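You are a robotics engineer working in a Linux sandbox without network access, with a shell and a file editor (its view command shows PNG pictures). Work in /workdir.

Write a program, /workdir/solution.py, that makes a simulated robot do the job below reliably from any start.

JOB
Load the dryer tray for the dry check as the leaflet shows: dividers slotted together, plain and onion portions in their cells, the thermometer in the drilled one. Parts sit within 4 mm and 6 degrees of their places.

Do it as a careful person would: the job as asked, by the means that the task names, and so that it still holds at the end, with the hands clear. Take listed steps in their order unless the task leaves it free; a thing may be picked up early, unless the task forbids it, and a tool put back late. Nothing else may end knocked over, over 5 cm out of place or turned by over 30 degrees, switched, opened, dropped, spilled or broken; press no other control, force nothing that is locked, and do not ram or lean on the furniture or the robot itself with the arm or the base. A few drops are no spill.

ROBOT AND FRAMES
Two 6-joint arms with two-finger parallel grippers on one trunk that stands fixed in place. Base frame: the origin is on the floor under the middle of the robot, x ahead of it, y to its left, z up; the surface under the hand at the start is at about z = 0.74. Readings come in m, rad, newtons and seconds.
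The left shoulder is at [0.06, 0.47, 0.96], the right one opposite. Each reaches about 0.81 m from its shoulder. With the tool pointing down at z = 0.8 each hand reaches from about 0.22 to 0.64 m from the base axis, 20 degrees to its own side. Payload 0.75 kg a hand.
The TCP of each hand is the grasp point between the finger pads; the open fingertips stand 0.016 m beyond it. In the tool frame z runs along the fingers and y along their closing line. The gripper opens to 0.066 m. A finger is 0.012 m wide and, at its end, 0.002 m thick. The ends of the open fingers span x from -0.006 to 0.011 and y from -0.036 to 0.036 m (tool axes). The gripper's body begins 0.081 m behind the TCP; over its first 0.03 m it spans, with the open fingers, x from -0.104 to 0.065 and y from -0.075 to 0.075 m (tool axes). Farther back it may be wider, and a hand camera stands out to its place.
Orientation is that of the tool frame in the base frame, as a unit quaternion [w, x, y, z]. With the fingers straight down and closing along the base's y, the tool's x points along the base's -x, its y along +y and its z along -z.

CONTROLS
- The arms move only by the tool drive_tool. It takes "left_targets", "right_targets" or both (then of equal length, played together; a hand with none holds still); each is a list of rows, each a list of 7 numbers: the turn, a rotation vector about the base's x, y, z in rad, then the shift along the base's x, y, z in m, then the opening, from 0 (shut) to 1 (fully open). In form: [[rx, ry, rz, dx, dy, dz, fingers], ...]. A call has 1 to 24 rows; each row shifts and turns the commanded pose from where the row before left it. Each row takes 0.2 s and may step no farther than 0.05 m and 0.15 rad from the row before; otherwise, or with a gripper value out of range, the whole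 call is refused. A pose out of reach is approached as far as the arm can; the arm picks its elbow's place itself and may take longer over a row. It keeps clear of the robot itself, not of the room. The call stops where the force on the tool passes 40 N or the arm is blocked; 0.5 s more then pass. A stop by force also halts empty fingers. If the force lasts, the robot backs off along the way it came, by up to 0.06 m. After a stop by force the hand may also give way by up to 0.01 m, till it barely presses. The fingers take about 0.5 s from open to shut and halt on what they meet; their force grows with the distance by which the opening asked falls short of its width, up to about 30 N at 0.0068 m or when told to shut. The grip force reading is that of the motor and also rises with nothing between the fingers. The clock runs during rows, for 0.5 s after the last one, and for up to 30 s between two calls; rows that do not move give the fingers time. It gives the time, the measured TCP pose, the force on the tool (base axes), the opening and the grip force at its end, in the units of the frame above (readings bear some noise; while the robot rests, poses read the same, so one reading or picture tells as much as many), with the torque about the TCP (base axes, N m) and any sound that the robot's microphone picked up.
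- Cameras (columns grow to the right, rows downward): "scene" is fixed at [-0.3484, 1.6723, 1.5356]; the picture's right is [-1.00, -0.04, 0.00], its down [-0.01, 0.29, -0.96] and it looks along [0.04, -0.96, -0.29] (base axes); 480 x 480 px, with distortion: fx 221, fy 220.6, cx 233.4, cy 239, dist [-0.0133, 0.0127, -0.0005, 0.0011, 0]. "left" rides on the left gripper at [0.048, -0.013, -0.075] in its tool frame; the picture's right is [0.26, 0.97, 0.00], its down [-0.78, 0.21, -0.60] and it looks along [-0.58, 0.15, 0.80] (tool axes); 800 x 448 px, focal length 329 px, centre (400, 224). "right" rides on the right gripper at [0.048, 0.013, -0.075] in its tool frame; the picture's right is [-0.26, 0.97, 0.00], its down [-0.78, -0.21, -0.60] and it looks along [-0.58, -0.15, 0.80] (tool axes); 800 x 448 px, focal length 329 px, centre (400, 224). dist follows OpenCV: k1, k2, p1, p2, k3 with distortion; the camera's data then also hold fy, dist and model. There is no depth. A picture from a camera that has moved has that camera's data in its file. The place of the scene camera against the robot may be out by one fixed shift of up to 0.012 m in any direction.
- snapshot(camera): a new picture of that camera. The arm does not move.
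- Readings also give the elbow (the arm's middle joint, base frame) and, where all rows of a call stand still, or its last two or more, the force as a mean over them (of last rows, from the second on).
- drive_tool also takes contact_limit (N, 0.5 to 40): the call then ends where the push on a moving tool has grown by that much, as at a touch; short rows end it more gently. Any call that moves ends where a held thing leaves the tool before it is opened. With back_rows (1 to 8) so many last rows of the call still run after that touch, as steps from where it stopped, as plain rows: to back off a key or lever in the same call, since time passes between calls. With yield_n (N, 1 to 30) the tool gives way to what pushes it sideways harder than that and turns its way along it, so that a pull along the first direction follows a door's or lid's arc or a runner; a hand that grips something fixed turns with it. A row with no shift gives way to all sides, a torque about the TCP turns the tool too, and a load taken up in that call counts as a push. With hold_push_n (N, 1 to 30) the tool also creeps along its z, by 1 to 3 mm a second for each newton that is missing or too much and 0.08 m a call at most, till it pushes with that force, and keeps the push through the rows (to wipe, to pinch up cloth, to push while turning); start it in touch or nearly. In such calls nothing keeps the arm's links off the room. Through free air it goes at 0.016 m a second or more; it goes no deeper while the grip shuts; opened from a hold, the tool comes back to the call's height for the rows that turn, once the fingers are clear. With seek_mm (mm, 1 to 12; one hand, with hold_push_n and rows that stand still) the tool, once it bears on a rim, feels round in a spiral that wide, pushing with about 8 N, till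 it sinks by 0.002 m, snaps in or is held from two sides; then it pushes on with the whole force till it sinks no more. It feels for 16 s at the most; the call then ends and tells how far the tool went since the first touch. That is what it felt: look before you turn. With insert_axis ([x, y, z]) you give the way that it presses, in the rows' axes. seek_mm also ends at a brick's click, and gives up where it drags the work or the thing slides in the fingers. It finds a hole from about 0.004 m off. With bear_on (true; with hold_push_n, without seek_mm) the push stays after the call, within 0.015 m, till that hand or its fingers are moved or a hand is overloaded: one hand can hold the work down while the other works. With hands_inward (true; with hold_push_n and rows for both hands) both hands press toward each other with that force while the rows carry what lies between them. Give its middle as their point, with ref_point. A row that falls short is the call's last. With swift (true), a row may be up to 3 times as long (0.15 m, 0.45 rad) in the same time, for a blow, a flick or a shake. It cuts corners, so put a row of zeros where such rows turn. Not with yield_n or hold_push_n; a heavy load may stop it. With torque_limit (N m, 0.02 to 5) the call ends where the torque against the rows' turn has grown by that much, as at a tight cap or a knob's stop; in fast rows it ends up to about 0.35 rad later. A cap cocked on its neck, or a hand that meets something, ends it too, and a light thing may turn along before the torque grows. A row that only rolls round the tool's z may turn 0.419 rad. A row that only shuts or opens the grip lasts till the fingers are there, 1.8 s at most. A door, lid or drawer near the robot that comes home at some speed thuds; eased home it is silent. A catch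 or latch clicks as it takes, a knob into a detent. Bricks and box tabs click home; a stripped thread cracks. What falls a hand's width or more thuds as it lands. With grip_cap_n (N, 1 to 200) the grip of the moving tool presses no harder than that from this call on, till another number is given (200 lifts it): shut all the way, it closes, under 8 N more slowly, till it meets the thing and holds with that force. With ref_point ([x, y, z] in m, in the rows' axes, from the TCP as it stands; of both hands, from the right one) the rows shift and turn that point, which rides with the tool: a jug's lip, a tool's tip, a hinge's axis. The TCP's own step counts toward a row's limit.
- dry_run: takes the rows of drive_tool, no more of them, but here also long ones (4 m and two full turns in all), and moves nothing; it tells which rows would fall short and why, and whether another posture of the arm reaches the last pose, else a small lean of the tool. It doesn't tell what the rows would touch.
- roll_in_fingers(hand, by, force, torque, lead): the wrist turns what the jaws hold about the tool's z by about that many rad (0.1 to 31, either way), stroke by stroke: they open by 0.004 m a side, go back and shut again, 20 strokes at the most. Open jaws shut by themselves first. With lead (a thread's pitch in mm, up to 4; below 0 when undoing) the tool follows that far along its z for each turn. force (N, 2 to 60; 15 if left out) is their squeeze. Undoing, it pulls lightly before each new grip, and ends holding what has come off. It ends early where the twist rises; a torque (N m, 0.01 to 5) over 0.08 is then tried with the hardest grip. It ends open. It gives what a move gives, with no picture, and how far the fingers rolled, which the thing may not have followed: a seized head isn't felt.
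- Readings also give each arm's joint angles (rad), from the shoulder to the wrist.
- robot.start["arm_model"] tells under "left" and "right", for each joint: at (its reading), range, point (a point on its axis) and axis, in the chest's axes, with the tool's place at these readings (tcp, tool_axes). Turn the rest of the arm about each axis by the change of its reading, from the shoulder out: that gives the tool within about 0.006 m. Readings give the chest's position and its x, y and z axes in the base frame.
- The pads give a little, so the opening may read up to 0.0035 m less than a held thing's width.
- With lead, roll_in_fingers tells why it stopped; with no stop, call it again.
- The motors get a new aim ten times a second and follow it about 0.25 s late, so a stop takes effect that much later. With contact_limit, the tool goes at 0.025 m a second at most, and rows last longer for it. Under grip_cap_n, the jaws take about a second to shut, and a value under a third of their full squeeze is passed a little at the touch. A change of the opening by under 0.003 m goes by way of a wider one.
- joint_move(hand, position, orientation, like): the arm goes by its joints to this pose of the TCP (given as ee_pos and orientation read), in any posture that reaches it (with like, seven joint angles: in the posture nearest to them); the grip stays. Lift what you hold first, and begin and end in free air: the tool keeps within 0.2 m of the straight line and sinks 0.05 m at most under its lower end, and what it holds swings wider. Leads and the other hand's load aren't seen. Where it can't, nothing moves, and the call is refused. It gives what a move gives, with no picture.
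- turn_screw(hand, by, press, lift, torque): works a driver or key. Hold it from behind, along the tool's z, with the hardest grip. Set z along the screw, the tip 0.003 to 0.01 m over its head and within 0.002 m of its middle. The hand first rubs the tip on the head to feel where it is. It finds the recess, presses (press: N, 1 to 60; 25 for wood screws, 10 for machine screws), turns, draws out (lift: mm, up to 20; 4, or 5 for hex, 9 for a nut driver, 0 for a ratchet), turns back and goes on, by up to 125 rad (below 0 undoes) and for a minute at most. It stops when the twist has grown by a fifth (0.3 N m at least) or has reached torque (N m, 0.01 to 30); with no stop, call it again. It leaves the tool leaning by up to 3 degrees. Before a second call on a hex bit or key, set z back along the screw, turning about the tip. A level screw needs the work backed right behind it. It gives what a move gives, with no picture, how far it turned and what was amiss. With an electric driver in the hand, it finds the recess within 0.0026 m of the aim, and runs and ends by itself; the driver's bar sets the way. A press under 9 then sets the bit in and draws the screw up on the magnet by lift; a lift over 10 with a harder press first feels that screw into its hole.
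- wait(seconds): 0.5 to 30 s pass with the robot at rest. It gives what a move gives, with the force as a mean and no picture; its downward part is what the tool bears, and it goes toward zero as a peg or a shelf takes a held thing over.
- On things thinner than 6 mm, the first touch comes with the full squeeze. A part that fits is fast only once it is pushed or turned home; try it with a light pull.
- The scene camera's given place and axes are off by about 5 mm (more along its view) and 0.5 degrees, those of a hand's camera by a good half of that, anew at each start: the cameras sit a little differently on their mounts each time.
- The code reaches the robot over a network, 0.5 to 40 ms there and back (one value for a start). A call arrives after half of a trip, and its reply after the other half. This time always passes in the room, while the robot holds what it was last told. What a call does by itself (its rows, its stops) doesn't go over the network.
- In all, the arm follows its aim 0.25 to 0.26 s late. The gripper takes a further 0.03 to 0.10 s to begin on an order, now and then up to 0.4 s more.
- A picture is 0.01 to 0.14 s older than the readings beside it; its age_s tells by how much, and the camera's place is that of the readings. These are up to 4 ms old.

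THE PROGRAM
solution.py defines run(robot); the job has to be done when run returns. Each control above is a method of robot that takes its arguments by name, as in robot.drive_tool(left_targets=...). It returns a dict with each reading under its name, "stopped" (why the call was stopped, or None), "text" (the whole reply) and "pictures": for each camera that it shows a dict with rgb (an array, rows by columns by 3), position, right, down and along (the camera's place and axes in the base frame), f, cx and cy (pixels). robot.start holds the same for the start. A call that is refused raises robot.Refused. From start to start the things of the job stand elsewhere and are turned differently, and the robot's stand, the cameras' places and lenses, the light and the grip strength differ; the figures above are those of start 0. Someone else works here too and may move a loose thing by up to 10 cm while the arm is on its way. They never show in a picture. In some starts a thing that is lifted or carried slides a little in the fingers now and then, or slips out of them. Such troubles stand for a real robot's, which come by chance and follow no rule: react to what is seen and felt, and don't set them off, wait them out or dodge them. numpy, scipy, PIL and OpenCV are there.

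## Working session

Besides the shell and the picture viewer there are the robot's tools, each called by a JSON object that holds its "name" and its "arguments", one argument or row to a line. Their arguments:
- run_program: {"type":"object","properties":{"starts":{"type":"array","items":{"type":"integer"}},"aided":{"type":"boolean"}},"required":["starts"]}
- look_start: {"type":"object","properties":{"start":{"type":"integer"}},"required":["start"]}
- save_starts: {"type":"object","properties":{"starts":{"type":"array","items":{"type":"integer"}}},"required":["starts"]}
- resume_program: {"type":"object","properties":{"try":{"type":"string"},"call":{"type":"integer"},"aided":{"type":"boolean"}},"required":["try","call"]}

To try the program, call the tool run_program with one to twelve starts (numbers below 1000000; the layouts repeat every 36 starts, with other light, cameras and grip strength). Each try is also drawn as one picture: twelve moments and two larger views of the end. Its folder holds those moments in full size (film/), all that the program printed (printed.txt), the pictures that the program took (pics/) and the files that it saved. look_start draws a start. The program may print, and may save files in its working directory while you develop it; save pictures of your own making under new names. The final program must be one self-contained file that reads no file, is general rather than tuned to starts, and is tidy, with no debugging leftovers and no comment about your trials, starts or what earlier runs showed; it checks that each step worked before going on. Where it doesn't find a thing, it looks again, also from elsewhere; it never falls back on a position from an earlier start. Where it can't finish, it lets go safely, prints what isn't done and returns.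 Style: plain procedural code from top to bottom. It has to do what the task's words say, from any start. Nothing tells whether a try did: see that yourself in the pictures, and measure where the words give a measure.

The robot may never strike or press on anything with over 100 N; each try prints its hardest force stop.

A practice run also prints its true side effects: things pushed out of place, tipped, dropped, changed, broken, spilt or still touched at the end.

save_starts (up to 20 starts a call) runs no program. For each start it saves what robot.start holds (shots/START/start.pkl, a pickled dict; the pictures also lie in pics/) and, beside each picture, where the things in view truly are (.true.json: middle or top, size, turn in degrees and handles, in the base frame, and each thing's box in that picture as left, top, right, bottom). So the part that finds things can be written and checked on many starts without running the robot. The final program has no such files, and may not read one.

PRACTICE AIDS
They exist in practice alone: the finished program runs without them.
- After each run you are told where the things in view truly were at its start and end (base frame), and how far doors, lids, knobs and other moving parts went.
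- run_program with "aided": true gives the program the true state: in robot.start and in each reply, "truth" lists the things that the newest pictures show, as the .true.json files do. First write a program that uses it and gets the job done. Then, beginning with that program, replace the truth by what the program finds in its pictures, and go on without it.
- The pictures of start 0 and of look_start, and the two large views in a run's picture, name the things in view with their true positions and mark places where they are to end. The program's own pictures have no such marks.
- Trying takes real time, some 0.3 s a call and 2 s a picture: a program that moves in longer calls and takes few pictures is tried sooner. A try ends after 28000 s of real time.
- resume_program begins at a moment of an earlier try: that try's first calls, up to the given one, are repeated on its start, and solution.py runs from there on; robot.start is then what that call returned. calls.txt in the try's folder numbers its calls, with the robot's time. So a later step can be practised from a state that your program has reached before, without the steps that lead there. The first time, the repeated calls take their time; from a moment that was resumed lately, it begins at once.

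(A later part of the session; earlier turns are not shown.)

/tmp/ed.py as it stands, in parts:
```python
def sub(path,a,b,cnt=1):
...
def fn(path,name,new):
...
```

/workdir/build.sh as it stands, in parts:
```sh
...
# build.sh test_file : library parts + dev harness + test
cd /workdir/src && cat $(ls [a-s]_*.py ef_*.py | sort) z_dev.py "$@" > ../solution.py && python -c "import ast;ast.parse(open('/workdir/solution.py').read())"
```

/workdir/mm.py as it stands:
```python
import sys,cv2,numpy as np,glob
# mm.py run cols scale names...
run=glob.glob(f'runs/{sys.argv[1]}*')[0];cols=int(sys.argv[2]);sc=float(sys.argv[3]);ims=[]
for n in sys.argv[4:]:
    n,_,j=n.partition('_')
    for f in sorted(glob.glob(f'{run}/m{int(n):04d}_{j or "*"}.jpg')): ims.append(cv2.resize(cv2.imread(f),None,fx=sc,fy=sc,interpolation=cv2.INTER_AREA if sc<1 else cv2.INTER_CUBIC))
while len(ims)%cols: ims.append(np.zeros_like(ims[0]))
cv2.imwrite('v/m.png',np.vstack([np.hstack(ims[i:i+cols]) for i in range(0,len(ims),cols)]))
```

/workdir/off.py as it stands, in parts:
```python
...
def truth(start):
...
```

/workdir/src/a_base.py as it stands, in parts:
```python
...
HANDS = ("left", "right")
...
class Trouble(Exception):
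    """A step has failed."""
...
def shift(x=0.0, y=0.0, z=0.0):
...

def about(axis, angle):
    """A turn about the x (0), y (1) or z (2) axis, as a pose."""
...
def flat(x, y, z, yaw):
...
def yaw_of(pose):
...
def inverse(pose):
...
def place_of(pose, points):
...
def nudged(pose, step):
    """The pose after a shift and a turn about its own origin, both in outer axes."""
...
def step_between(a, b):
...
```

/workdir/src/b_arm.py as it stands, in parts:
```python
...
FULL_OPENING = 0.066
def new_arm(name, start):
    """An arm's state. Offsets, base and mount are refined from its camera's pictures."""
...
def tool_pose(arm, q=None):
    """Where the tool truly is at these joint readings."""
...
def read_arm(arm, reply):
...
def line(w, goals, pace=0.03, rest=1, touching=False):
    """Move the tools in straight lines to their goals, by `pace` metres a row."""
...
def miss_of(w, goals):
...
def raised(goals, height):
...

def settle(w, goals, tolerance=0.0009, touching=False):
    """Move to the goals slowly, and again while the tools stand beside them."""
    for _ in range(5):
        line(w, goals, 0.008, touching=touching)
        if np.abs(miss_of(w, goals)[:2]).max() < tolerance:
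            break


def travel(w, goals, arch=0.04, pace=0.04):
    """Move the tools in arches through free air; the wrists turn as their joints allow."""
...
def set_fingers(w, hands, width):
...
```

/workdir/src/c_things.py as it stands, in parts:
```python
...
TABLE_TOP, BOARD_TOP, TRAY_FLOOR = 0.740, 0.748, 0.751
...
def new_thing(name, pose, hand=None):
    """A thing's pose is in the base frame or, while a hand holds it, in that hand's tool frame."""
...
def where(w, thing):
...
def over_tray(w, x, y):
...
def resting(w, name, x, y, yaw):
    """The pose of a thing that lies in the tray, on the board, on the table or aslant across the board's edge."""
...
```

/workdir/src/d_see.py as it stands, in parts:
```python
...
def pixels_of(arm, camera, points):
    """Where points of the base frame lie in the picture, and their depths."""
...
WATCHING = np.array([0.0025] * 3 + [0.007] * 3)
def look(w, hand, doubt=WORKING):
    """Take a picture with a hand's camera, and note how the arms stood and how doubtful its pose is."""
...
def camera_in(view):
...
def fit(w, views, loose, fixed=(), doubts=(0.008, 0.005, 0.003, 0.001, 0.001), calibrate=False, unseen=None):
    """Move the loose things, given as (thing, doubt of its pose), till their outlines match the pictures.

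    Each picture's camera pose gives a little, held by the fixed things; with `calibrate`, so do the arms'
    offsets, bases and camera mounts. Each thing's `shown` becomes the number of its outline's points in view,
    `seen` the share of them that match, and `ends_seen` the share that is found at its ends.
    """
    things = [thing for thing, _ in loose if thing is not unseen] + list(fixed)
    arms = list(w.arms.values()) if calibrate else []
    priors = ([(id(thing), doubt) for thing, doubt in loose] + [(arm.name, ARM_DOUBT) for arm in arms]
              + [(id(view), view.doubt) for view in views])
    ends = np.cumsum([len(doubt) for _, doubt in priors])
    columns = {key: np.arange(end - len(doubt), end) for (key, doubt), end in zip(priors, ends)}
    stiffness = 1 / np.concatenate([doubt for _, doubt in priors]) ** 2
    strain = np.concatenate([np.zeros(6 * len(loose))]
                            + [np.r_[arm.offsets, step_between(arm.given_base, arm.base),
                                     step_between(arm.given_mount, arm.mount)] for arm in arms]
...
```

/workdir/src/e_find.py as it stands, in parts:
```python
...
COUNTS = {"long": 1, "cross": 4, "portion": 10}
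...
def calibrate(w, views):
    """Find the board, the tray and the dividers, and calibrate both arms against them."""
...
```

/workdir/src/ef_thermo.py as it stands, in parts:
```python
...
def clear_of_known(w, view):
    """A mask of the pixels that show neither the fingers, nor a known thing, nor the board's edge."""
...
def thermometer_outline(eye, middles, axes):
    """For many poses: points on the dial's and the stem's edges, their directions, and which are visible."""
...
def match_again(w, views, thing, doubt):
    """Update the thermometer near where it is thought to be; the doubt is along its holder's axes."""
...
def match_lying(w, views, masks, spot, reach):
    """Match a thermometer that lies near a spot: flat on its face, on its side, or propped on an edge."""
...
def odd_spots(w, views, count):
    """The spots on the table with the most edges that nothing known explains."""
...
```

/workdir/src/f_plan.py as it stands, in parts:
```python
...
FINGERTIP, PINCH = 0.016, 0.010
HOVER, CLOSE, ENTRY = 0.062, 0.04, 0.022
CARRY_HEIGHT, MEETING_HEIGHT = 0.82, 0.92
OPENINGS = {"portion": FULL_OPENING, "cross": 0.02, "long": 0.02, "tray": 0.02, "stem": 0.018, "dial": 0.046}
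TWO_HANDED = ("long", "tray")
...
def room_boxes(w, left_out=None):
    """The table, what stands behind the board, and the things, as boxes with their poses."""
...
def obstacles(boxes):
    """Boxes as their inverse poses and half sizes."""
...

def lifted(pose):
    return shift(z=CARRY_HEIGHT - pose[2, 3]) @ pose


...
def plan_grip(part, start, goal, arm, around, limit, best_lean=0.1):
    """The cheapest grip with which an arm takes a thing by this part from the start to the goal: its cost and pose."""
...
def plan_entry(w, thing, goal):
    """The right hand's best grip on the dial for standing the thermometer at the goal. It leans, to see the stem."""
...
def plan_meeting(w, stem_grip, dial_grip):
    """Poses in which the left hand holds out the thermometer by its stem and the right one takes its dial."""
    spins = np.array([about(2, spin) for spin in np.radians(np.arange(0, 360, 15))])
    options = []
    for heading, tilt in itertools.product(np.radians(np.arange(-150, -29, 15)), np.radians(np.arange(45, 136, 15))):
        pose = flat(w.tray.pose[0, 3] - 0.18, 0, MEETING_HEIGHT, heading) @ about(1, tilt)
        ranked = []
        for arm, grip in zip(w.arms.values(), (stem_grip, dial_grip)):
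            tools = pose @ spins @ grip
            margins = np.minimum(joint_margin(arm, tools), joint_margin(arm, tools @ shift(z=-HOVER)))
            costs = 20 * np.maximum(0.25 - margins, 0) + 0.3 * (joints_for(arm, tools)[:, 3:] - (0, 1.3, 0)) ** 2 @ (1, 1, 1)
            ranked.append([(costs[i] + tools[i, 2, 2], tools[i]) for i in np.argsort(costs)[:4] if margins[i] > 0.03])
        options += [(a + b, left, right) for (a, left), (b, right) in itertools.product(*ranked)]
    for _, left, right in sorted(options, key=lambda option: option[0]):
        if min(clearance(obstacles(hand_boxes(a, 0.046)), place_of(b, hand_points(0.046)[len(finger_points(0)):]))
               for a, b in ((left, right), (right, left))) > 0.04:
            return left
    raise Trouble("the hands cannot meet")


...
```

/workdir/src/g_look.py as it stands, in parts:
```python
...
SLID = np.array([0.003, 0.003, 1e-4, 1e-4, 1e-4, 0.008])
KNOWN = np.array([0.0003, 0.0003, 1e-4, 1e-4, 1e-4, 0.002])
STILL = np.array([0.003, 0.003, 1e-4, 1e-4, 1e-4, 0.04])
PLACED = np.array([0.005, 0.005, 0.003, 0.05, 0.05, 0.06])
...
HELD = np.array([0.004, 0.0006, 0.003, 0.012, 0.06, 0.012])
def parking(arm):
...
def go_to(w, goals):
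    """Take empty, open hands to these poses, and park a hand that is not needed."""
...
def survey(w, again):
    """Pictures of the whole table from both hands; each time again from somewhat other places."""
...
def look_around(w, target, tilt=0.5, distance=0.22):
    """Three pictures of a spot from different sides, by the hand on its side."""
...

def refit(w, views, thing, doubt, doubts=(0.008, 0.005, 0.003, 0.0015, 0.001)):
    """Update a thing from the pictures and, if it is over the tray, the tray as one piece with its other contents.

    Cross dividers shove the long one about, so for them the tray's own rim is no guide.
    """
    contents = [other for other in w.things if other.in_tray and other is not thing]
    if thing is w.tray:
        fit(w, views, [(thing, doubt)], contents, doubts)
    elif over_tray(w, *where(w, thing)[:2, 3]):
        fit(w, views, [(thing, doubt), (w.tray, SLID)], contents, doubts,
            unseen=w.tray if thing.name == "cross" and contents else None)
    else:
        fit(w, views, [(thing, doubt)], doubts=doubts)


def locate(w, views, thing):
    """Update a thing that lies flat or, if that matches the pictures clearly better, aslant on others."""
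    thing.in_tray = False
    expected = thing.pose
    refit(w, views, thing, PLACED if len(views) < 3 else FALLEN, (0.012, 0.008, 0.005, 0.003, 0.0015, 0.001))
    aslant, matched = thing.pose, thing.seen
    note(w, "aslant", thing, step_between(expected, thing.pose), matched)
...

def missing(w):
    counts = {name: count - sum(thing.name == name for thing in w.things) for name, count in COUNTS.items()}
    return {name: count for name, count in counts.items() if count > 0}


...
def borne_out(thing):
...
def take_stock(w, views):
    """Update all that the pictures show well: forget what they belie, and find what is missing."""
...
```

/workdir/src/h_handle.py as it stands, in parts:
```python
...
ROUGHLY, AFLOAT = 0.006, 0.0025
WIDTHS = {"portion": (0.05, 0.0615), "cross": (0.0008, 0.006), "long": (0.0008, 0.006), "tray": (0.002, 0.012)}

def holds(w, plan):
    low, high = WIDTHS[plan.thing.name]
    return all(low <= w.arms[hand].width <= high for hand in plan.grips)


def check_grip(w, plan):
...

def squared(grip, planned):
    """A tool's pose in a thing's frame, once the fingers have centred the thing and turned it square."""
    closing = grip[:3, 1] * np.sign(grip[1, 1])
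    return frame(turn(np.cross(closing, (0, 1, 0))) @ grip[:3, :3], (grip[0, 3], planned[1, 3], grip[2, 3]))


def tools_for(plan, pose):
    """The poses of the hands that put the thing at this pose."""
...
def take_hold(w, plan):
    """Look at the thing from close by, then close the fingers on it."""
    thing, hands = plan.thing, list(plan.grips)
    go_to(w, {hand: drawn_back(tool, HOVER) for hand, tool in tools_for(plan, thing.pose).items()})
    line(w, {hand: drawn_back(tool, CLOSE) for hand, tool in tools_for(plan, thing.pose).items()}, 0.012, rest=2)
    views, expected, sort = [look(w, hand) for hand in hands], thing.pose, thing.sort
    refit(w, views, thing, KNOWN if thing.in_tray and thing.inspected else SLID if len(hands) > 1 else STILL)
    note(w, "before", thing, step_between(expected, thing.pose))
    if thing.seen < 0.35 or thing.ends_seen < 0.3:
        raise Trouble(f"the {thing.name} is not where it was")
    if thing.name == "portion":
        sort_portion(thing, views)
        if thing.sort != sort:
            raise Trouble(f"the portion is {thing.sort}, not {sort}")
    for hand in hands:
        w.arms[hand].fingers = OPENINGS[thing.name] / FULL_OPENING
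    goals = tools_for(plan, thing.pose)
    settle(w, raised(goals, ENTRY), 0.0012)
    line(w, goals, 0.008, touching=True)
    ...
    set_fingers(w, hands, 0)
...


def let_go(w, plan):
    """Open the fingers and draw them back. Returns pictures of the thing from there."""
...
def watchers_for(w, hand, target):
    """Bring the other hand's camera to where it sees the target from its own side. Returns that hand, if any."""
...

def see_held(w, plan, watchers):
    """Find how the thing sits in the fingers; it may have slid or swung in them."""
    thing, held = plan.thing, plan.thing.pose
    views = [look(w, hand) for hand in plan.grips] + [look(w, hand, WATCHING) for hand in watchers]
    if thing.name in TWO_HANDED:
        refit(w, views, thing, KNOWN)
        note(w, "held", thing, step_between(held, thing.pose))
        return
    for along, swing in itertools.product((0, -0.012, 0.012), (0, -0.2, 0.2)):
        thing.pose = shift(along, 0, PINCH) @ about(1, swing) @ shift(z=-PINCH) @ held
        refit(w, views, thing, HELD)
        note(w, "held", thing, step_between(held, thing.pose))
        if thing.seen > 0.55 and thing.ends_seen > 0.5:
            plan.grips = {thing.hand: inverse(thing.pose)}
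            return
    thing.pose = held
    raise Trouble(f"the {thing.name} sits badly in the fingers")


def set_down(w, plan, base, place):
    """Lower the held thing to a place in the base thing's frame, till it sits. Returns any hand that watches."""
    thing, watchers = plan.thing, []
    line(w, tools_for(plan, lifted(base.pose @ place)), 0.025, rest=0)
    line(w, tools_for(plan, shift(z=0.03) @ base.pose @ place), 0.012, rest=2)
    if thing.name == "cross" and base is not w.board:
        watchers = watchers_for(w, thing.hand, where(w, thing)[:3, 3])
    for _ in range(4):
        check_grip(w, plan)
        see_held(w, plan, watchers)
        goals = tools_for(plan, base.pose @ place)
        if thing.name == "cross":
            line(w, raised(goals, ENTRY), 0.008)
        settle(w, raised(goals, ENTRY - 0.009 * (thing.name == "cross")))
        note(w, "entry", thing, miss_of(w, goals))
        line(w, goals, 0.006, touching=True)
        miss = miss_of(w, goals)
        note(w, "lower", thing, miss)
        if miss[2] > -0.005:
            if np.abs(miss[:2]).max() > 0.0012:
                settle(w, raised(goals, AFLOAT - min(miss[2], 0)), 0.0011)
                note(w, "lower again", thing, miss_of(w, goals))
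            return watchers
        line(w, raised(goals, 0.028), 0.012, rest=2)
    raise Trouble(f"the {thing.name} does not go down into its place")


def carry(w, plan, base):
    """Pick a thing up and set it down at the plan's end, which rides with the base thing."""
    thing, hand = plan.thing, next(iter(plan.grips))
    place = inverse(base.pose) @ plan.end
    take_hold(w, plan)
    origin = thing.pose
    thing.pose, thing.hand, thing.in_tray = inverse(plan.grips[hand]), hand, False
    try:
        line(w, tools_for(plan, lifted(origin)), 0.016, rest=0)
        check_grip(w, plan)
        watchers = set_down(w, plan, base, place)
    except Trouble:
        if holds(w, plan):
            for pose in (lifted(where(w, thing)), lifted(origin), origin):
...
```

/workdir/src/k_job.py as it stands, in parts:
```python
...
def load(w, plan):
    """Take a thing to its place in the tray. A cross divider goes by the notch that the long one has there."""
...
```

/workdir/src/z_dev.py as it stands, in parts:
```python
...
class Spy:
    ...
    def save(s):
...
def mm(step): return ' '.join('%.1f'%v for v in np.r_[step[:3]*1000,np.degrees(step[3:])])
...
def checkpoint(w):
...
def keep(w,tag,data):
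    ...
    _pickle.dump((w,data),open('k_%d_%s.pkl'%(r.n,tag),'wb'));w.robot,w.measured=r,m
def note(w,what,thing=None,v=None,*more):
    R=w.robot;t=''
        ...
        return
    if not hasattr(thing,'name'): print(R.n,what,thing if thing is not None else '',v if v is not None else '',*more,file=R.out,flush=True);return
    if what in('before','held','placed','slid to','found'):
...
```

```bash
cd /workdir && export OMP_NUM_THREADS=1 OPENBLAS_NUM_THREADS=1 && python - <<'E'
from ed import *
sub('f_plan.py','            return left\n','            return left, right\n')
sub('f_plan.py','''def lifted(pose):
    return shift(z=CARRY_HEIGHT - pose[2, 3]) @ pose''','''def lifted(pose, height=CARRY_HEIGHT):
    return shift(z=height - pose[2, 3]) @ pose''')
sub('b_arm.py','''def settle(w, goals, tolerance=0.0009, touching=False):''','''def settle(w, goals, tolerance=0.0009, touching=False, axes=2):''')
sub('b_arm.py','np.abs(miss_of(w, goals)[:2]).max()','np.abs(miss_of(w, goals)[:axes]).max()')
sub('d_see.py','''    things = [thing for thing, _ in loose if thing is not unseen] + list(fixed)
''','''    things = [thing for thing, _ in loose if thing is not unseen] + [thing for thing in fixed if thing.name != "thermometer"]
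''')
fn('g_look.py','refit','''
def refit(w, views, thing, doubt, doubts=(0.008, 0.005, 0.003, 0.0015, 0.001)):
    """Update a thing from the pictures; the tray and its contents count as one piece.

    That piece is trusted to stay under a portion. Dividers shove it about, the cross ones the long one on its own.
    """
    contents = [other for other in w.things if other.in_tray and other is not thing and other.name in COUNTS]
    if thing.name == "thermometer":
        match_again(w, views, thing, doubt)
    elif thing is w.tray:
        fit(w, views, [(thing, doubt)], contents, doubts)
    elif not over_tray(w, *where(w, thing)[:2, 3]):
        fit(w, views, [(thing, doubt)], doubts=doubts)
    else:
        fit(w, views, [(thing, doubt), (w.tray, KNOWN if thing.name == "portion" else SLID)], contents, doubts,
            unseen=w.tray if thing.name == "cross" and contents else None)
        matched = [(other.seen - 0.25) * other.shown for other in contents or [w.tray]]
        if sum(matched) < -10:
            w.subject = w.tray
            raise Trouble("the tray is not where it was")
''')
sub('g_look.py','KNOWN = np.array([0.0003, 0.0003, 1e-4, 1e-4, 1e-4, 0.002])','KNOWN = np.array([0.0003, 0.0003, 1e-4, 1e-4, 1e-4, 0.001])\nRELEASED = np.array([0.001, 0.001, 1e-4, 1e-4, 1e-4, 0.02])')
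sub('g_look.py','''def missing(w):''','''def find_thermometer(w, views):
    """Look closely at the likeliest spots in these pictures till one shows the thermometer."""
    for spot in odd_spots(w, views, 4):
        close = look_around(w, spot, 0.6, 0.17)
        if len(close) > 1:
            score, share, pose = match_lying(w, close, [clear_of_known(w, view) for view in close], spot, 0.018)
            note(w, "spot", close, spot, pose)
            if score > 0.22:
                w.things.append(new_thing("thermometer", pose))
                return


def missing(w):''')
sub('h_handle.py','''WIDTHS = {"portion": (0.05, 0.0615), "cross": (0.0008, 0.006), "long": (0.0008, 0.006), "tray": (0.002, 0.012)}''',
'''WIDTHS = {"portion": (0.05, 0.0615), "cross": (0.0008, 0.006), "long": (0.0008, 0.006), "tray": (0.002, 0.012),
          "stem": (0.0006, 0.005), "dial": (0.026, 0.032)}
ENTRIES = {"long": ENTRY, "cross": 0.013, "portion": ENTRY, "thermometer": 0.025}
TRIES = ((0, 0), (0, 0.0022), (0, -0.0022), (0.002, 0), (-0.002, 0))''')
sub('h_handle.py','WIDTHS[plan.thing.name]','WIDTHS[plan.part]')
sub('h_handle.py','OPENINGS[thing.name]','OPENINGS[plan.part]',0)
fn('h_handle.py','squared','''
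def squared(grip, planned):
    """A tool's pose in a thing's frame, once the fingers have centred the thing and turned it square."""
    closing = planned[:3, 1]
    return nudged(grip, np.r_[closing * (closing @ (planned - grip)[:3, 3]), np.cross(grip[:3, 1], closing)])
''')
fn('h_handle.py','see_held','''
def see_held(w, plan, watchers):
    """Find how the thing sits in the fingers; it may have slid or swung in them."""
    check_grip(w, plan)
    thing, held = plan.thing, plan.thing.pose
    views = [look(w, hand) for hand in plan.grips] + [look(w, hand, WATCHING) for hand in watchers]
    if thing.name in TWO_HANDED:
        refit(w, views, thing, KNOWN)
        note(w, "held", thing, step_between(held, thing.pose))
        return
    for along, swing in itertools.product((0, -0.012, 0.012), (0, -0.2, 0.2)):
        thing.pose = shift(along, 0, PINCH) @ about(1, swing) @ shift(z=-PINCH) @ held
        refit(w, views, thing, HELD)
        note(w, "held", thing, step_between(held, thing.pose))
        if thing.seen > (0.2 if thing.name == "thermometer" else 0.55) and thing.ends_seen > 0.5:
            plan.grips = {thing.hand: inverse(thing.pose)}
            return
    thing.pose = held
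    raise Trouble(f"the {thing.name} sits badly in the fingers")
''')
fn('h_handle.py','set_down','''
def set_down(w, plan, base, place):
    """Lower the held thing to a place in the base thing's frame, or just beside, till it sits.
    Returns any hand that watches."""
    thing, watchers = plan.thing, []
    line(w, tools_for(plan, lifted(base.pose @ place)), 0.025, rest=0)
    line(w, tools_for(plan, shift(z=0.03) @ base.pose @ place), 0.012, rest=2)
    if thing.name == "cross" and base is not w.board:
        watchers = watchers_for(w, thing.hand, where(w, thing)[:3, 3])
    for aside in TRIES:
        see_held(w, plan, watchers)
        goals = tools_for(plan, shift(*aside) @ base.pose @ place)
        if thing.name == "cross":
            line(w, raised(goals, ENTRY), 0.008)
        settle(w, raised(goals, ENTRIES[thing.name]))
        note(w, "entry", thing, miss_of(w, raised(goals, ENTRIES[thing.name])))
        line(w, goals, 0.006, touching=True)
        miss = miss_of(w, goals)
        note(w, "lower", thing, miss)
        if miss[2] > -0.005:
            goals = tools_for(plan, base.pose @ place)
            if np.abs(miss_of(w, goals)[:2]).max() > 0.0012:
                settle(w, raised(goals, AFLOAT - min(miss[2], 0)), 0.0011)
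                note(w, "lower again", thing, miss_of(w, goals))
            return watchers
        line(w, raised(goals, 0.032), 0.012, rest=2)
    raise Trouble(f"the {thing.name} does not go down into its place")


def back_off(w, hand):
    """Open a hand in the air and draw it back along its fingers."""
    set_fingers(w, [hand], w.arms[hand].width + 0.016)
    line(w, {hand: tool_pose(w.arms[hand]) @ shift(z=-0.03)}, 0.012, rest=0)
    w.arms[hand].fingers = 1.0
    line(w, {hand: tool_pose(w.arms[hand]) @ shift(0.014, 0, -0.04)}, 0.02, rest=3)


def hand_over(w, plan, onward):
    """Pass the thermometer from the left hand, which holds its stem, to the right hand, which takes its dial."""
    thing, left, right = plan.thing, w.arms["left"], w.arms["right"]
    offer, take = plan_meeting(w, plan.grips["left"], onward.grips["right"])
    grip = plan.grips["left"] @ inverse(offer) @ take
    line(w, {"left": lifted(tool_pose(left), MEETING_HEIGHT)}, 0.025, rest=0)
    travel(w, {"left": offer}, arch=0)
    travel(w, {"right": where(w, thing) @ grip @ shift(0.014, 0, -HOVER)}, arch=0.02)
    try:
        see_held(w, plan, ["right"])
        goal = where(w, thing) @ grip
        right.fingers = OPENINGS["dial"] / FULL_OPENING
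        line(w, {"right": goal @ shift(z=-0.025)}, 0.012)
        settle(w, {"right": goal}, 0.0013, axes=3)
        note(w, "meet", thing, miss_of(w, {"right": goal}))
        set_fingers(w, ["right"], 0)
        note(w, "shut", thing, miss_of(w, {"right": goal}))
        check_grip(w, onward)
    except Trouble:
        back_off(w, "right")
        travel(w, {"right": parking(right)}, arch=0)
        raise
    taken = onward.grips["right"] @ inverse(grip) @ squared(inverse(where(w, thing)) @ tool_pose(right), grip)
    thing.pose, thing.hand = inverse(taken), "right"
    plan.part, plan.grips, plan.end = "dial", {"right": taken}, onward.end
    back_off(w, "left")
    try:
        see_held(w, plan, ["left"])
    finally:
        travel(w, {"left": parking(left)}, arch=0)
    travel(w, {"right": lifted(plan.end @ taken, MEETING_HEIGHT)}, arch=0)
''')
fn('h_handle.py','carry','''
def put_back(w, plan, origin):
    """Return a held thing to where it lay. A thermometer that has changed hands is laid on the board instead."""
    if plan.part == "dial" and origin[2, 2] < 0 < plan.end[2, 2]:
        heading = yaw_of(plan.end @ plan.grips["right"])
        origin = flat(w.tray.pose[0, 3] - 0.17, -0.1, BOARD_TOP + 0.022, 0) @ about(1, 0.95) @ about(2, np.pi - heading) @ lifted(plan.end, 0) @ shift(*-plan.end[:2, 3])
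    line(w, tools_for(plan, lifted(where(w, plan.thing), max(where(w, plan.thing)[2, 3], CARRY_HEIGHT))), 0.016)
    if plan.thing.name == "thermometer":
        travel(w, tools_for(plan, lifted(origin, MEETING_HEIGHT)), arch=0)
    for pose in (lifted(origin), origin):
        line(w, tools_for(plan, pose), 0.016, touching=True)


def carry(w, plan, base, onward=None):
    """Pick a thing up and set it down at the end of the plan, or of an onward plan for the other hand.
    That end rides with the base thing."""
    thing, hand = plan.thing, next(iter(plan.grips))
    place = inverse(base.pose) @ (onward or plan).end
    take_hold(w, plan)
    origin = thing.pose
    thing.pose, thing.hand, thing.in_tray = inverse(plan.grips[hand]), hand, False
    try:
        line(w, tools_for(plan, lifted(origin)), 0.016, rest=0)
        check_grip(w, plan)
        if onward:
            hand_over(w, plan, onward)
        watchers = set_down(w, plan, base, place)
    except Trouble:
        if holds(w, plan):
            put_back(w, plan, origin)
        raise
    views = let_go(w, plan) + [look(w, hand, WATCHING) for hand in watchers]
    if thing.name == "thermometer":
        refit(w, views, thing, PLACED)
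    elif thing.name == "portion":
        thing.pose = resting(w, thing.name, *thing.pose[:2, 3], yaw_of(thing.pose))
        refit(w, views, thing, RELEASED, (0.004, 0.002, 0.001))
    if thing.name in ("long", "cross") or thing.name == "portion" and not borne_out(thing):
        locate(w, views, thing)
    thing.in_tray = over_tray(w, *thing.pose[:2, 3])
    note(w, "placed", thing, step_between(base.pose @ place, thing.pose))
    if thing.seen < (0.2 if thing.name == "thermometer" else 0.4):
        raise Trouble(f"the {thing.name} is not where it was put")
''')
sub('h_handle.py','if thing.seen < 0.35 or thing.ends_seen < 0.3:','if thing.seen < (0.15 if thing.name == "thermometer" else 0.35) or thing.ends_seen < 0.3:')
# dev harness
sub('z_dev.py','''    if not hasattr(thing,'name'):''','''    if what=='spot':
        keep(w,'spot',(w.tray,[SimpleNamespace(**{**x.__dict__,'colours':None}) for x in thing],R.truth));tr=[x for x in R.truth or [] if 'button' in x['name']]
        print(R.n,'spot',mm(v),'->',mm(more[0][:3,3]),'tilt %.0f'%np.degrees(np.arccos(more[0][2,2])),' '.join('%.2f/%.2f'%r[:2] for r in w.results),*[(x['centre'],x['tilt']) for x in tr],file=R.out,flush=True)
        for j,x in enumerate(thing): mark_thermo(w,x,more[0],f'm{R.n:04d}_{j}.jpg')
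        return
    if getattr(thing,'name','')=='thermometer' and what in('before','held','placed','found'):
        vs=[f.view for f in w.measured];keep(w,what,(thing,[SimpleNamespace(**{**x.__dict__,'colours':None}) for x in vs],R.truth));P=where(w,thing)
        for j,x in enumerate(vs): mark_thermo(w,x,P,f'm{R.n:04d}_{j}.jpg')
        print(R.n,what,'thermo','' if v is None else mm(v),'seen %.2f'%thing.seen,'at',mm(P[:3,3]),'tilt %.1f'%np.degrees(np.arccos(P[2,2])),*[(x['centre'],x['tilt']) for x in R.truth or [] if 'button' in x['name']],file=R.out,flush=True);return
    if not hasattr(thing,'name'):''')
sub('z_dev.py','def note(w,','''def mark_thermo(w,view,P,name):
    cam=camera_in(view);pts,_,vis=thermometer_outline(cam[:3,3],P[None,:3,3],P[None,:3,2]);px=pixels_of(view.arm,cam,pts[0][vis[0]])[0]
    im=np.ascontiguousarray(view.rgb[:,:,::-1])
    for p in np.clip(px,-999,1999): cv2.circle(im,tuple(np.round(p*16).astype(int)),14,(0,0,255),-1,cv2.LINE_AA,4)
    im=np.ascontiguousarray(im[::-1,::-1]);cv2.putText(im,name[1:7],(5,20),0,0.7,(255,255,255),2);cv2.imwrite(name,im)
def note(w,''')
E
cat > src/t_th.py <<'E'
def run(robot):
    robot=Spy(robot)
    try:
        w=SimpleNamespace(robot=robot,arms={h:new_arm(h,robot.start) for h in HANDS},things=[],surveys=0,subject=None)
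        views=survey(w,0)
        calibrate(w,views)
        take_stock(w,views)
        w.home=w.tray.pose
        find_thermometer(w,views)
        checkpoint(w)
        th=w.things[-1];dr=next(t for t in w.things if t.sort=='drilled')
        goal=shift(*place_of(dr.pose,(0,0,.0255)))
        onward=plan_entry(w,th,goal)
        best=plan_grip('stem',th.pose,th.pose,w.arms['left'],obstacles(room_boxes(w,th)),25)
        note(w,'grip',best[0],best[1][:3,2].round(2),(th.pose@best[1])[:3,2].round(2),onward.cost)
        plan=SimpleNamespace(thing=th,part='stem',grips={'left':best[1]},end=th.pose)
        carry(w,plan,dr,onward)
        vs=look_around(w,goal[:3,3],1.0,.17);refit(w,vs,th,PLACED);note(w,'found',th,step_between(goal,th.pose))
        go_to(w,{})
    except Exception: _tb.print_exc()
    finally: robot.save()
E
./build.sh t_th.py; python - <<'E'
import off,numpy as np
for s in range(36):
    T=off.truth(s);tr=[t for t in T if 'tray' in t['name']][0];th=[t for t in T if 'button' in t['name']];dr=[t for t in T if 'drilled' in t['name']]
    print(s,tr['centre'][:2],[(t['centre'],t['tilt']) for t in th][:1],[(t['centre'][:2],t['tilt']) for t in dr][:1])
E
```

```text
0 [0.579, -0.03] [] [([0.643, -0.489], 10)]
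1 [0.578, 0.02] [] [([0.623, -0.424], 0)]
2 [0.536, 0.027] [] [([0.613, -0.43], 9)]
3 [0.579, 0.07] [] [([0.644, -0.412], 6)]
4 [0.578, 0.02] [] [([0.626, -0.385], 0)]
5 [0.529, 0.02] [] [([0.576, -0.385], 0)]
6 [0.629, 0.07] [] [([0.676, -0.335], 0)]
7 [0.579, 0.07] [] [([0.626, -0.335], 0)]
8 [0.529, 0.02] [] [([0.484, -0.512], 0)]
9 [0.528, 0.12] [] [([0.582, -0.339], 11)]
10 [0.536, 0.024] [] [([0.584, -0.381], 0)]
11 [0.578, -0.03] [] [([0.339, -0.363], 0)]
12 [0.579, 0.07] [] [([0.61, -0.368], 0)]
13 [0.529, 0.07] [] [([0.58, -0.281], 0)]
14 [0.629, 0.12] [] [([0.689, -0.308], 0)]
15 [0.628, 0.07] [] [([0.618, -0.448], 0)]
16 [0.529, 0.07] [([0.405, 0.455, 0.768], 180)] [([0.573, -0.406], 6)]
17 [0.528, 0.027] [] [([0.399, -0.482], 0)]
18 [0.578, 0.07] [] [([0.626, -0.335], 0)]
19 [0.529, 0.02] [] [([0.573, -0.419], 0)]
20 [0.536, 0.028] [] [([0.454, -0.311], 0)]
21 [0.579, -0.03] [] [([0.601, -0.528], 0)]
22 [0.529, 0.07] [([0.58, 0.386, 0.763], 92)] [([0.576, -0.335], 0)]
23 [0.579, -0.03] [([0.632, 0.385, 0.768], 180)] [([0.389, -0.509], 0)]
24 [0.579, -0.03] [] [([0.635, -0.519], 0)]
25 [0.529, -0.03] [([0.397, 0.435, 0.764], 159)] [([0.592, -0.396], 0)]
26 [0.579, 0.02] [] [([0.647, -0.438], 9)]
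27 [0.579, -0.03] [] [([0.674, -0.495], 8)]
28 [0.528, 0.02] [] [([0.427, -0.492], 0)]
29 [0.578, 0.07] [] [([0.626, -0.335], 0)]
30 [0.529, 0.02] [([0.674, 0.321, 0.749], 66)] [([0.579, -0.415], 0)]
31 [0.528, 0.02] [] [([0.6, -0.398], 0)]
32 [0.528, 0.02] [] [([0.552, -0.398], 0)]
33 [0.579, -0.03] [([0.721, 0.333, 0.76], 180)] [([0.634, -0.537], 0)]
34 [0.578, -0.03] [] [([0.671, -0.526], 5)]
35 [0.579, -0.08] [] [([0.638, -0.413], 0)]
```

{"name": "run_program", "arguments": {
  "starts": [4,22],
  "aided": true
}}

```text
start 4: the program ran to its end; ended at 87 s after 44 calls; force stops 0; side effects: none; picture: runs/021_start4/film.png
truly, at the start (base frame, m): dryer tray middle [0.578, 0.02, 0.758], turned -90.0 degrees; long divider middle [0.43, 0.02, 0.756], turned -90.0 degrees; cross divider middle [0.347, 0.135, 0.756], turned -90.0 degrees; cross divider middle [0.348, -0.095, 0.756], turned -90.0 degrees; cross divider middle [0.387, 0.135, 0.756], turned -90.0 degrees; cross divider middle [0.388, -0.095, 0.756], turned -90.0 degrees; plain beef portion middle [0.405, 0.335, 0.759], turned 4.0 degrees; plain beef portion middle [0.382, 0.517, 0.755], turned -53.0 degrees; plain beef portion middle [0.53, 0.335, 0.759], turned -2.0 degrees; plain beef portion middle [0.605, 0.485, 0.757], turned 44.0 degrees; onion beef portion middle [0.458, -0.487, 0.751], turned 28.0 degrees; onion beef portion middle [0.342, -0.447, 0.757], turned -96.0 degrees; onion beef portion middle [0.348, -0.254, 0.759], turned -13.0 degrees; onion beef portion middle [0.472, -0.316, 0.759], turned -54.0 degrees; onion beef portion middle [0.619, -0.489, 0.751], turned 20.0 degrees; drilled onion portion middle [0.626, -0.385, 0.759], turned -2.0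 degrees
truly, at the end (base frame, m): dryer tray middle [0.578, 0.02, 0.758], turned -90.0 degrees; long divider middle [0.43, 0.02, 0.756], turned -90.0 degrees; cross divider middle [0.347, 0.135, 0.756], turned -90.0 degrees; cross divider middle [0.387, 0.135, 0.756], turned -90.0 degrees; plain beef portion middle [0.405, 0.335, 0.759], turned 4.0 degrees; plain beef portion middle [0.382, 0.517, 0.755], turned -53.0 degrees; plain beef portion middle [0.53, 0.335, 0.759], turned -2.0 degrees; plain beef portion middle [0.605, 0.485, 0.757], turned 44.0 degrees; onion beef portion middle [0.458, -0.487, 0.751], turned 28.0 degrees; onion beef portion middle [0.342, -0.447, 0.757], turned -96.0 degrees; onion beef portion middle [0.348, -0.254, 0.759], turned -13.0 degrees; onion beef portion middle [0.472, -0.316, 0.759], turned -54.0 degrees; onion beef portion middle [0.619, -0.489, 0.751], turned 20.0 degrees; drilled onion portion middle [0.626, -0.385, 0.759], turned -2.0 degrees; button thermometer middle [0.745, 0.474, 0.76], turned -54.0 degrees; thermometer stand middle [0.635, 0.38, 0.758], turned -90.0 degrees
Traceback (most recent call last):
  File "solution.py", line 1787, in run
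    carry(w,plan,dr,onward)
    ~~~~~^^^^^^^^^^^^^^^^^^
  File "solution.py", line 1480, in carry
    take_hold(w, plan)
    ~~~~~~~~~^^^^^^^^^
  File "solution.py", line 1342, in take_hold
    raise Trouble(f"the fingers are held up on their way to the {thing.name}")
<run_path>.Trouble: the fingers are held up on their way to the thermometer
calls 44 pictures 24 real s 91 cpu 38

start 22: the program ran to its end; ended at 145 s after 76 calls; force stops 0; side effects: none; picture: runs/021_start22/film.png
truly, at the start (base frame, m): dryer tray middle [0.529, 0.07, 0.758], turned -90.0 degrees; long divider middle [0.38, 0.07, 0.756], turned -90.0 degrees; cross divider middle [0.282, 0.168, 0.756], turned 83.0 degrees; cross divider middle [0.337, 0.185, 0.756], turned -90.0 degrees; cross divider middle [0.337, -0.045, 0.756], turned -90.0 degrees; plain beef portion middle [0.355, 0.385, 0.759], turned 4.0 degrees; plain beef portion middle [0.412, 0.519, 0.759], turned 48.0 degrees; plain beef portion middle [0.48, 0.385, 0.759], turned -2.0 degrees; plain beef portion middle [0.673, 0.413, 0.756], turned 10.0 degrees; onion beef portion middle [0.348, -0.271, 0.759], turned -88.0 degrees; onion beef portion middle [0.36, -0.418, 0.755], turned -75.0 degrees; onion beef portion middle [0.456, -0.245, 0.759], turned -5.0 degrees; onion beef portion middle [0.463, -0.395, 0.757], turned -137.0 degrees; onion beef portion middle [0.576, -0.245, 0.759], turned 3.0 degrees; drilled onion portion middle [0.576, -0.335, 0.759], turned -2.0 degrees; button thermometer middle [0.58, 0.386, 0.763], turned -14.0 degrees
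truly, at the end (base frame, m): dryer tray middle [0.529, 0.07, 0.758], turned -90.0 degrees; long divider middle [0.38, 0.07, 0.756], turned -90.0 degrees; cross divider middle [0.337, 0.185, 0.756], turned -90.0 degrees; cross divider middle [0.337, -0.045, 0.756], turned -90.0 degrees; plain beef portion middle [0.355, 0.385, 0.759], turned 4.0 degrees; plain beef portion middle [0.412, 0.519, 0.759], turned 48.0 degrees; plain beef portion middle [0.48, 0.385, 0.759], turned -2.0 degrees; plain beef portion middle [0.673, 0.413, 0.756], turned 10.0 degrees; onion beef portion middle [0.348, -0.271, 0.759], turned -88.0 degrees; onion beef portion middle [0.36, -0.418, 0.755], turned -75.0 degrees; onion beef portion middle [0.456, -0.245, 0.759], turned -5.0 degrees; onion beef portion middle [0.463, -0.395, 0.757], turned -137.0 degrees; onion beef portion middle [0.576, -0.245, 0.759], turned 3.0 degrees; drilled onion portion middle [0.575, -0.335, 0.759], turned -2.0 degrees; button thermometer middle [0.574, -0.334, 0.772], turned -138.0 degrees
calls 76 pictures 33 real s 133 cpu 40
```

```bash
cd /workdir && cat runs/021_start*/notes.txt | cut -c1-200
```

```text
37 spot 588.0 390.0 756.0 -> 584.3 400.6 763.6 tilt 90 0.10/0.10 0.40/0.59 0.23/0.32 ([0.58, 0.386, 0.763], 92)
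37 checkpoint
37 grip 0.8216747002167797 [0.9 0.  0.3] [ 0.1  0.3 -0.9] 0.11687393399945137
40 before thermo -0.8 -1.7 0.2 0.0 0.0 0.1 seen 0.60 at 583.4 398.9 763.7 tilt 90.4 ([0.58, 0.386, 0.763], 92)
42 down thermometer -0.2 -0.3 -0.1 
43 shut thermometer -0.9 -0.4 -0.2 w 2.5 65.9
49 held thermo -1.4 0.6 0.4 -0.1 1.6 -0.4 seen 0.54 at 352.3 2.8 922.2 tilt 91.5
52 meet thermometer -0.4 -0.8 -0.5 
53 shut thermometer -0.4 -0.4 -0.4 w 2.5 28.1
58 held thermo 0.1 -0.3 1.4 0.3 2.2 -0.1 seen 0.51 at 352.1 3.6 922.7 tilt 92.5
63 held thermo -1.5 -0.6 3.3 0.5 -1.2 -0.2 seen 0.49 at 580.4 -336.7 810.9 tilt 1.4 ([0.577, -0.335, 0.797], 3)
64 entry thermometer 0.2 0.3 -0.2 
65 lower thermometer -0.9 -0.6 -1.8 
69 placed thermo 0.3 1.3 0.6 3.1 -3.3 0.2 seen 0.70 at 577.6 -334.8 785.1 tilt 4.5 ([0.574, -0.334, 0.772], 4)
75 found thermo -2.5 0.5 4.3 -1.3 -2.5 0.1 seen 0.48 at 574.8 -335.5 788.8 tilt 2.8
37 spot 752.0 478.0 756.0 -> 751.7 475.3 745.5 tilt 180 0.32/0.34 0.12/0.17 0.26/0.34 ([0.745, 0.474, 0.76], 180)
37 checkpoint
37 grip 1.5008031032064044 [-0.6  0.3  0.8] [ 0.6  0.1 -0.8] 0.11687393399945137
40 before thermo 0.9 0.4 0.1 -0.0 0.0 -0.0 seen 0.40 at 752.6 475.7 745.6 tilt 179.9 ([0.745, 0.474, 0.76], 180)
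44 down thermometer 2.6 0.3 5.5 
```

```bash
cd /workdir && export OMP_NUM_THREADS=1 && python - <<'E'
import pickle,numpy as np,solution as S,rp
np.set_printoptions(precision=4,suppress=True)
L=pickle.load(open('runs/021_start4/log.pkl','rb'))
w,th,v=rp.get('runs/021_start4/k_40_before.pkl');a=w.arms['left']
for i in range(37,45):
    n,kw,r=L[i]
    if 'left_ee_pos' in r:
        S.read_arm(a,r);rows=np.array(kw['left_targets']);print(i,len(rows),'cmd',S.mm(rows[:,3:6].sum(0)),'pos',S.mm(S.tool_pose(a)[:3,3]),a.q,'F',a.force)
E
python mm.py 021_start22 3 0.66 40 49 58 63 69 75
```

```text
38 10 cmd -38.7 18.3 34.6 pos 674.7 463.6 841.8 [ 0.072   0.6837  1.4557 -0.473   0.3769  0.637 ] F [19.1 -1.8 -4.6]
39 6 cmd 20.0 2.2 -41.0 pos 695.1 466.1 820.9 [ 0.0657  0.7828  1.3438 -0.4561  0.3871  0.606 ] F [-19.9   1.1   3.4]
41 8 cmd 52.1 8.0 -19.1 pos 746.7 473.3 802.1 [ 0.0468  0.9976  0.9817 -0.311   0.5186  0.435 ] F [-24.6   1.1   4.3]
42 2 cmd 0.3 1.8 -0.5 pos 748.2 475.3 801.5 [ 0.045   1.0055  0.9679 -0.3159  0.5255  0.443 ] F [-6.  -0.5  4.5]
43 2 cmd -5.1 -4.2 -7.5 pos 746.6 473.5 798.9 [ 0.0492  1.0067  0.9725 -0.326   0.5274  0.454 ] F [3.6 0.2 3.4]
44 5 cmd 1.3 4.3 -18.9 pos 744.3 474.4 774.0 [ 0.0473  1.049   0.9721 -0.339   0.4961  0.466 ] F [-21.9   1.    7.2]
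```

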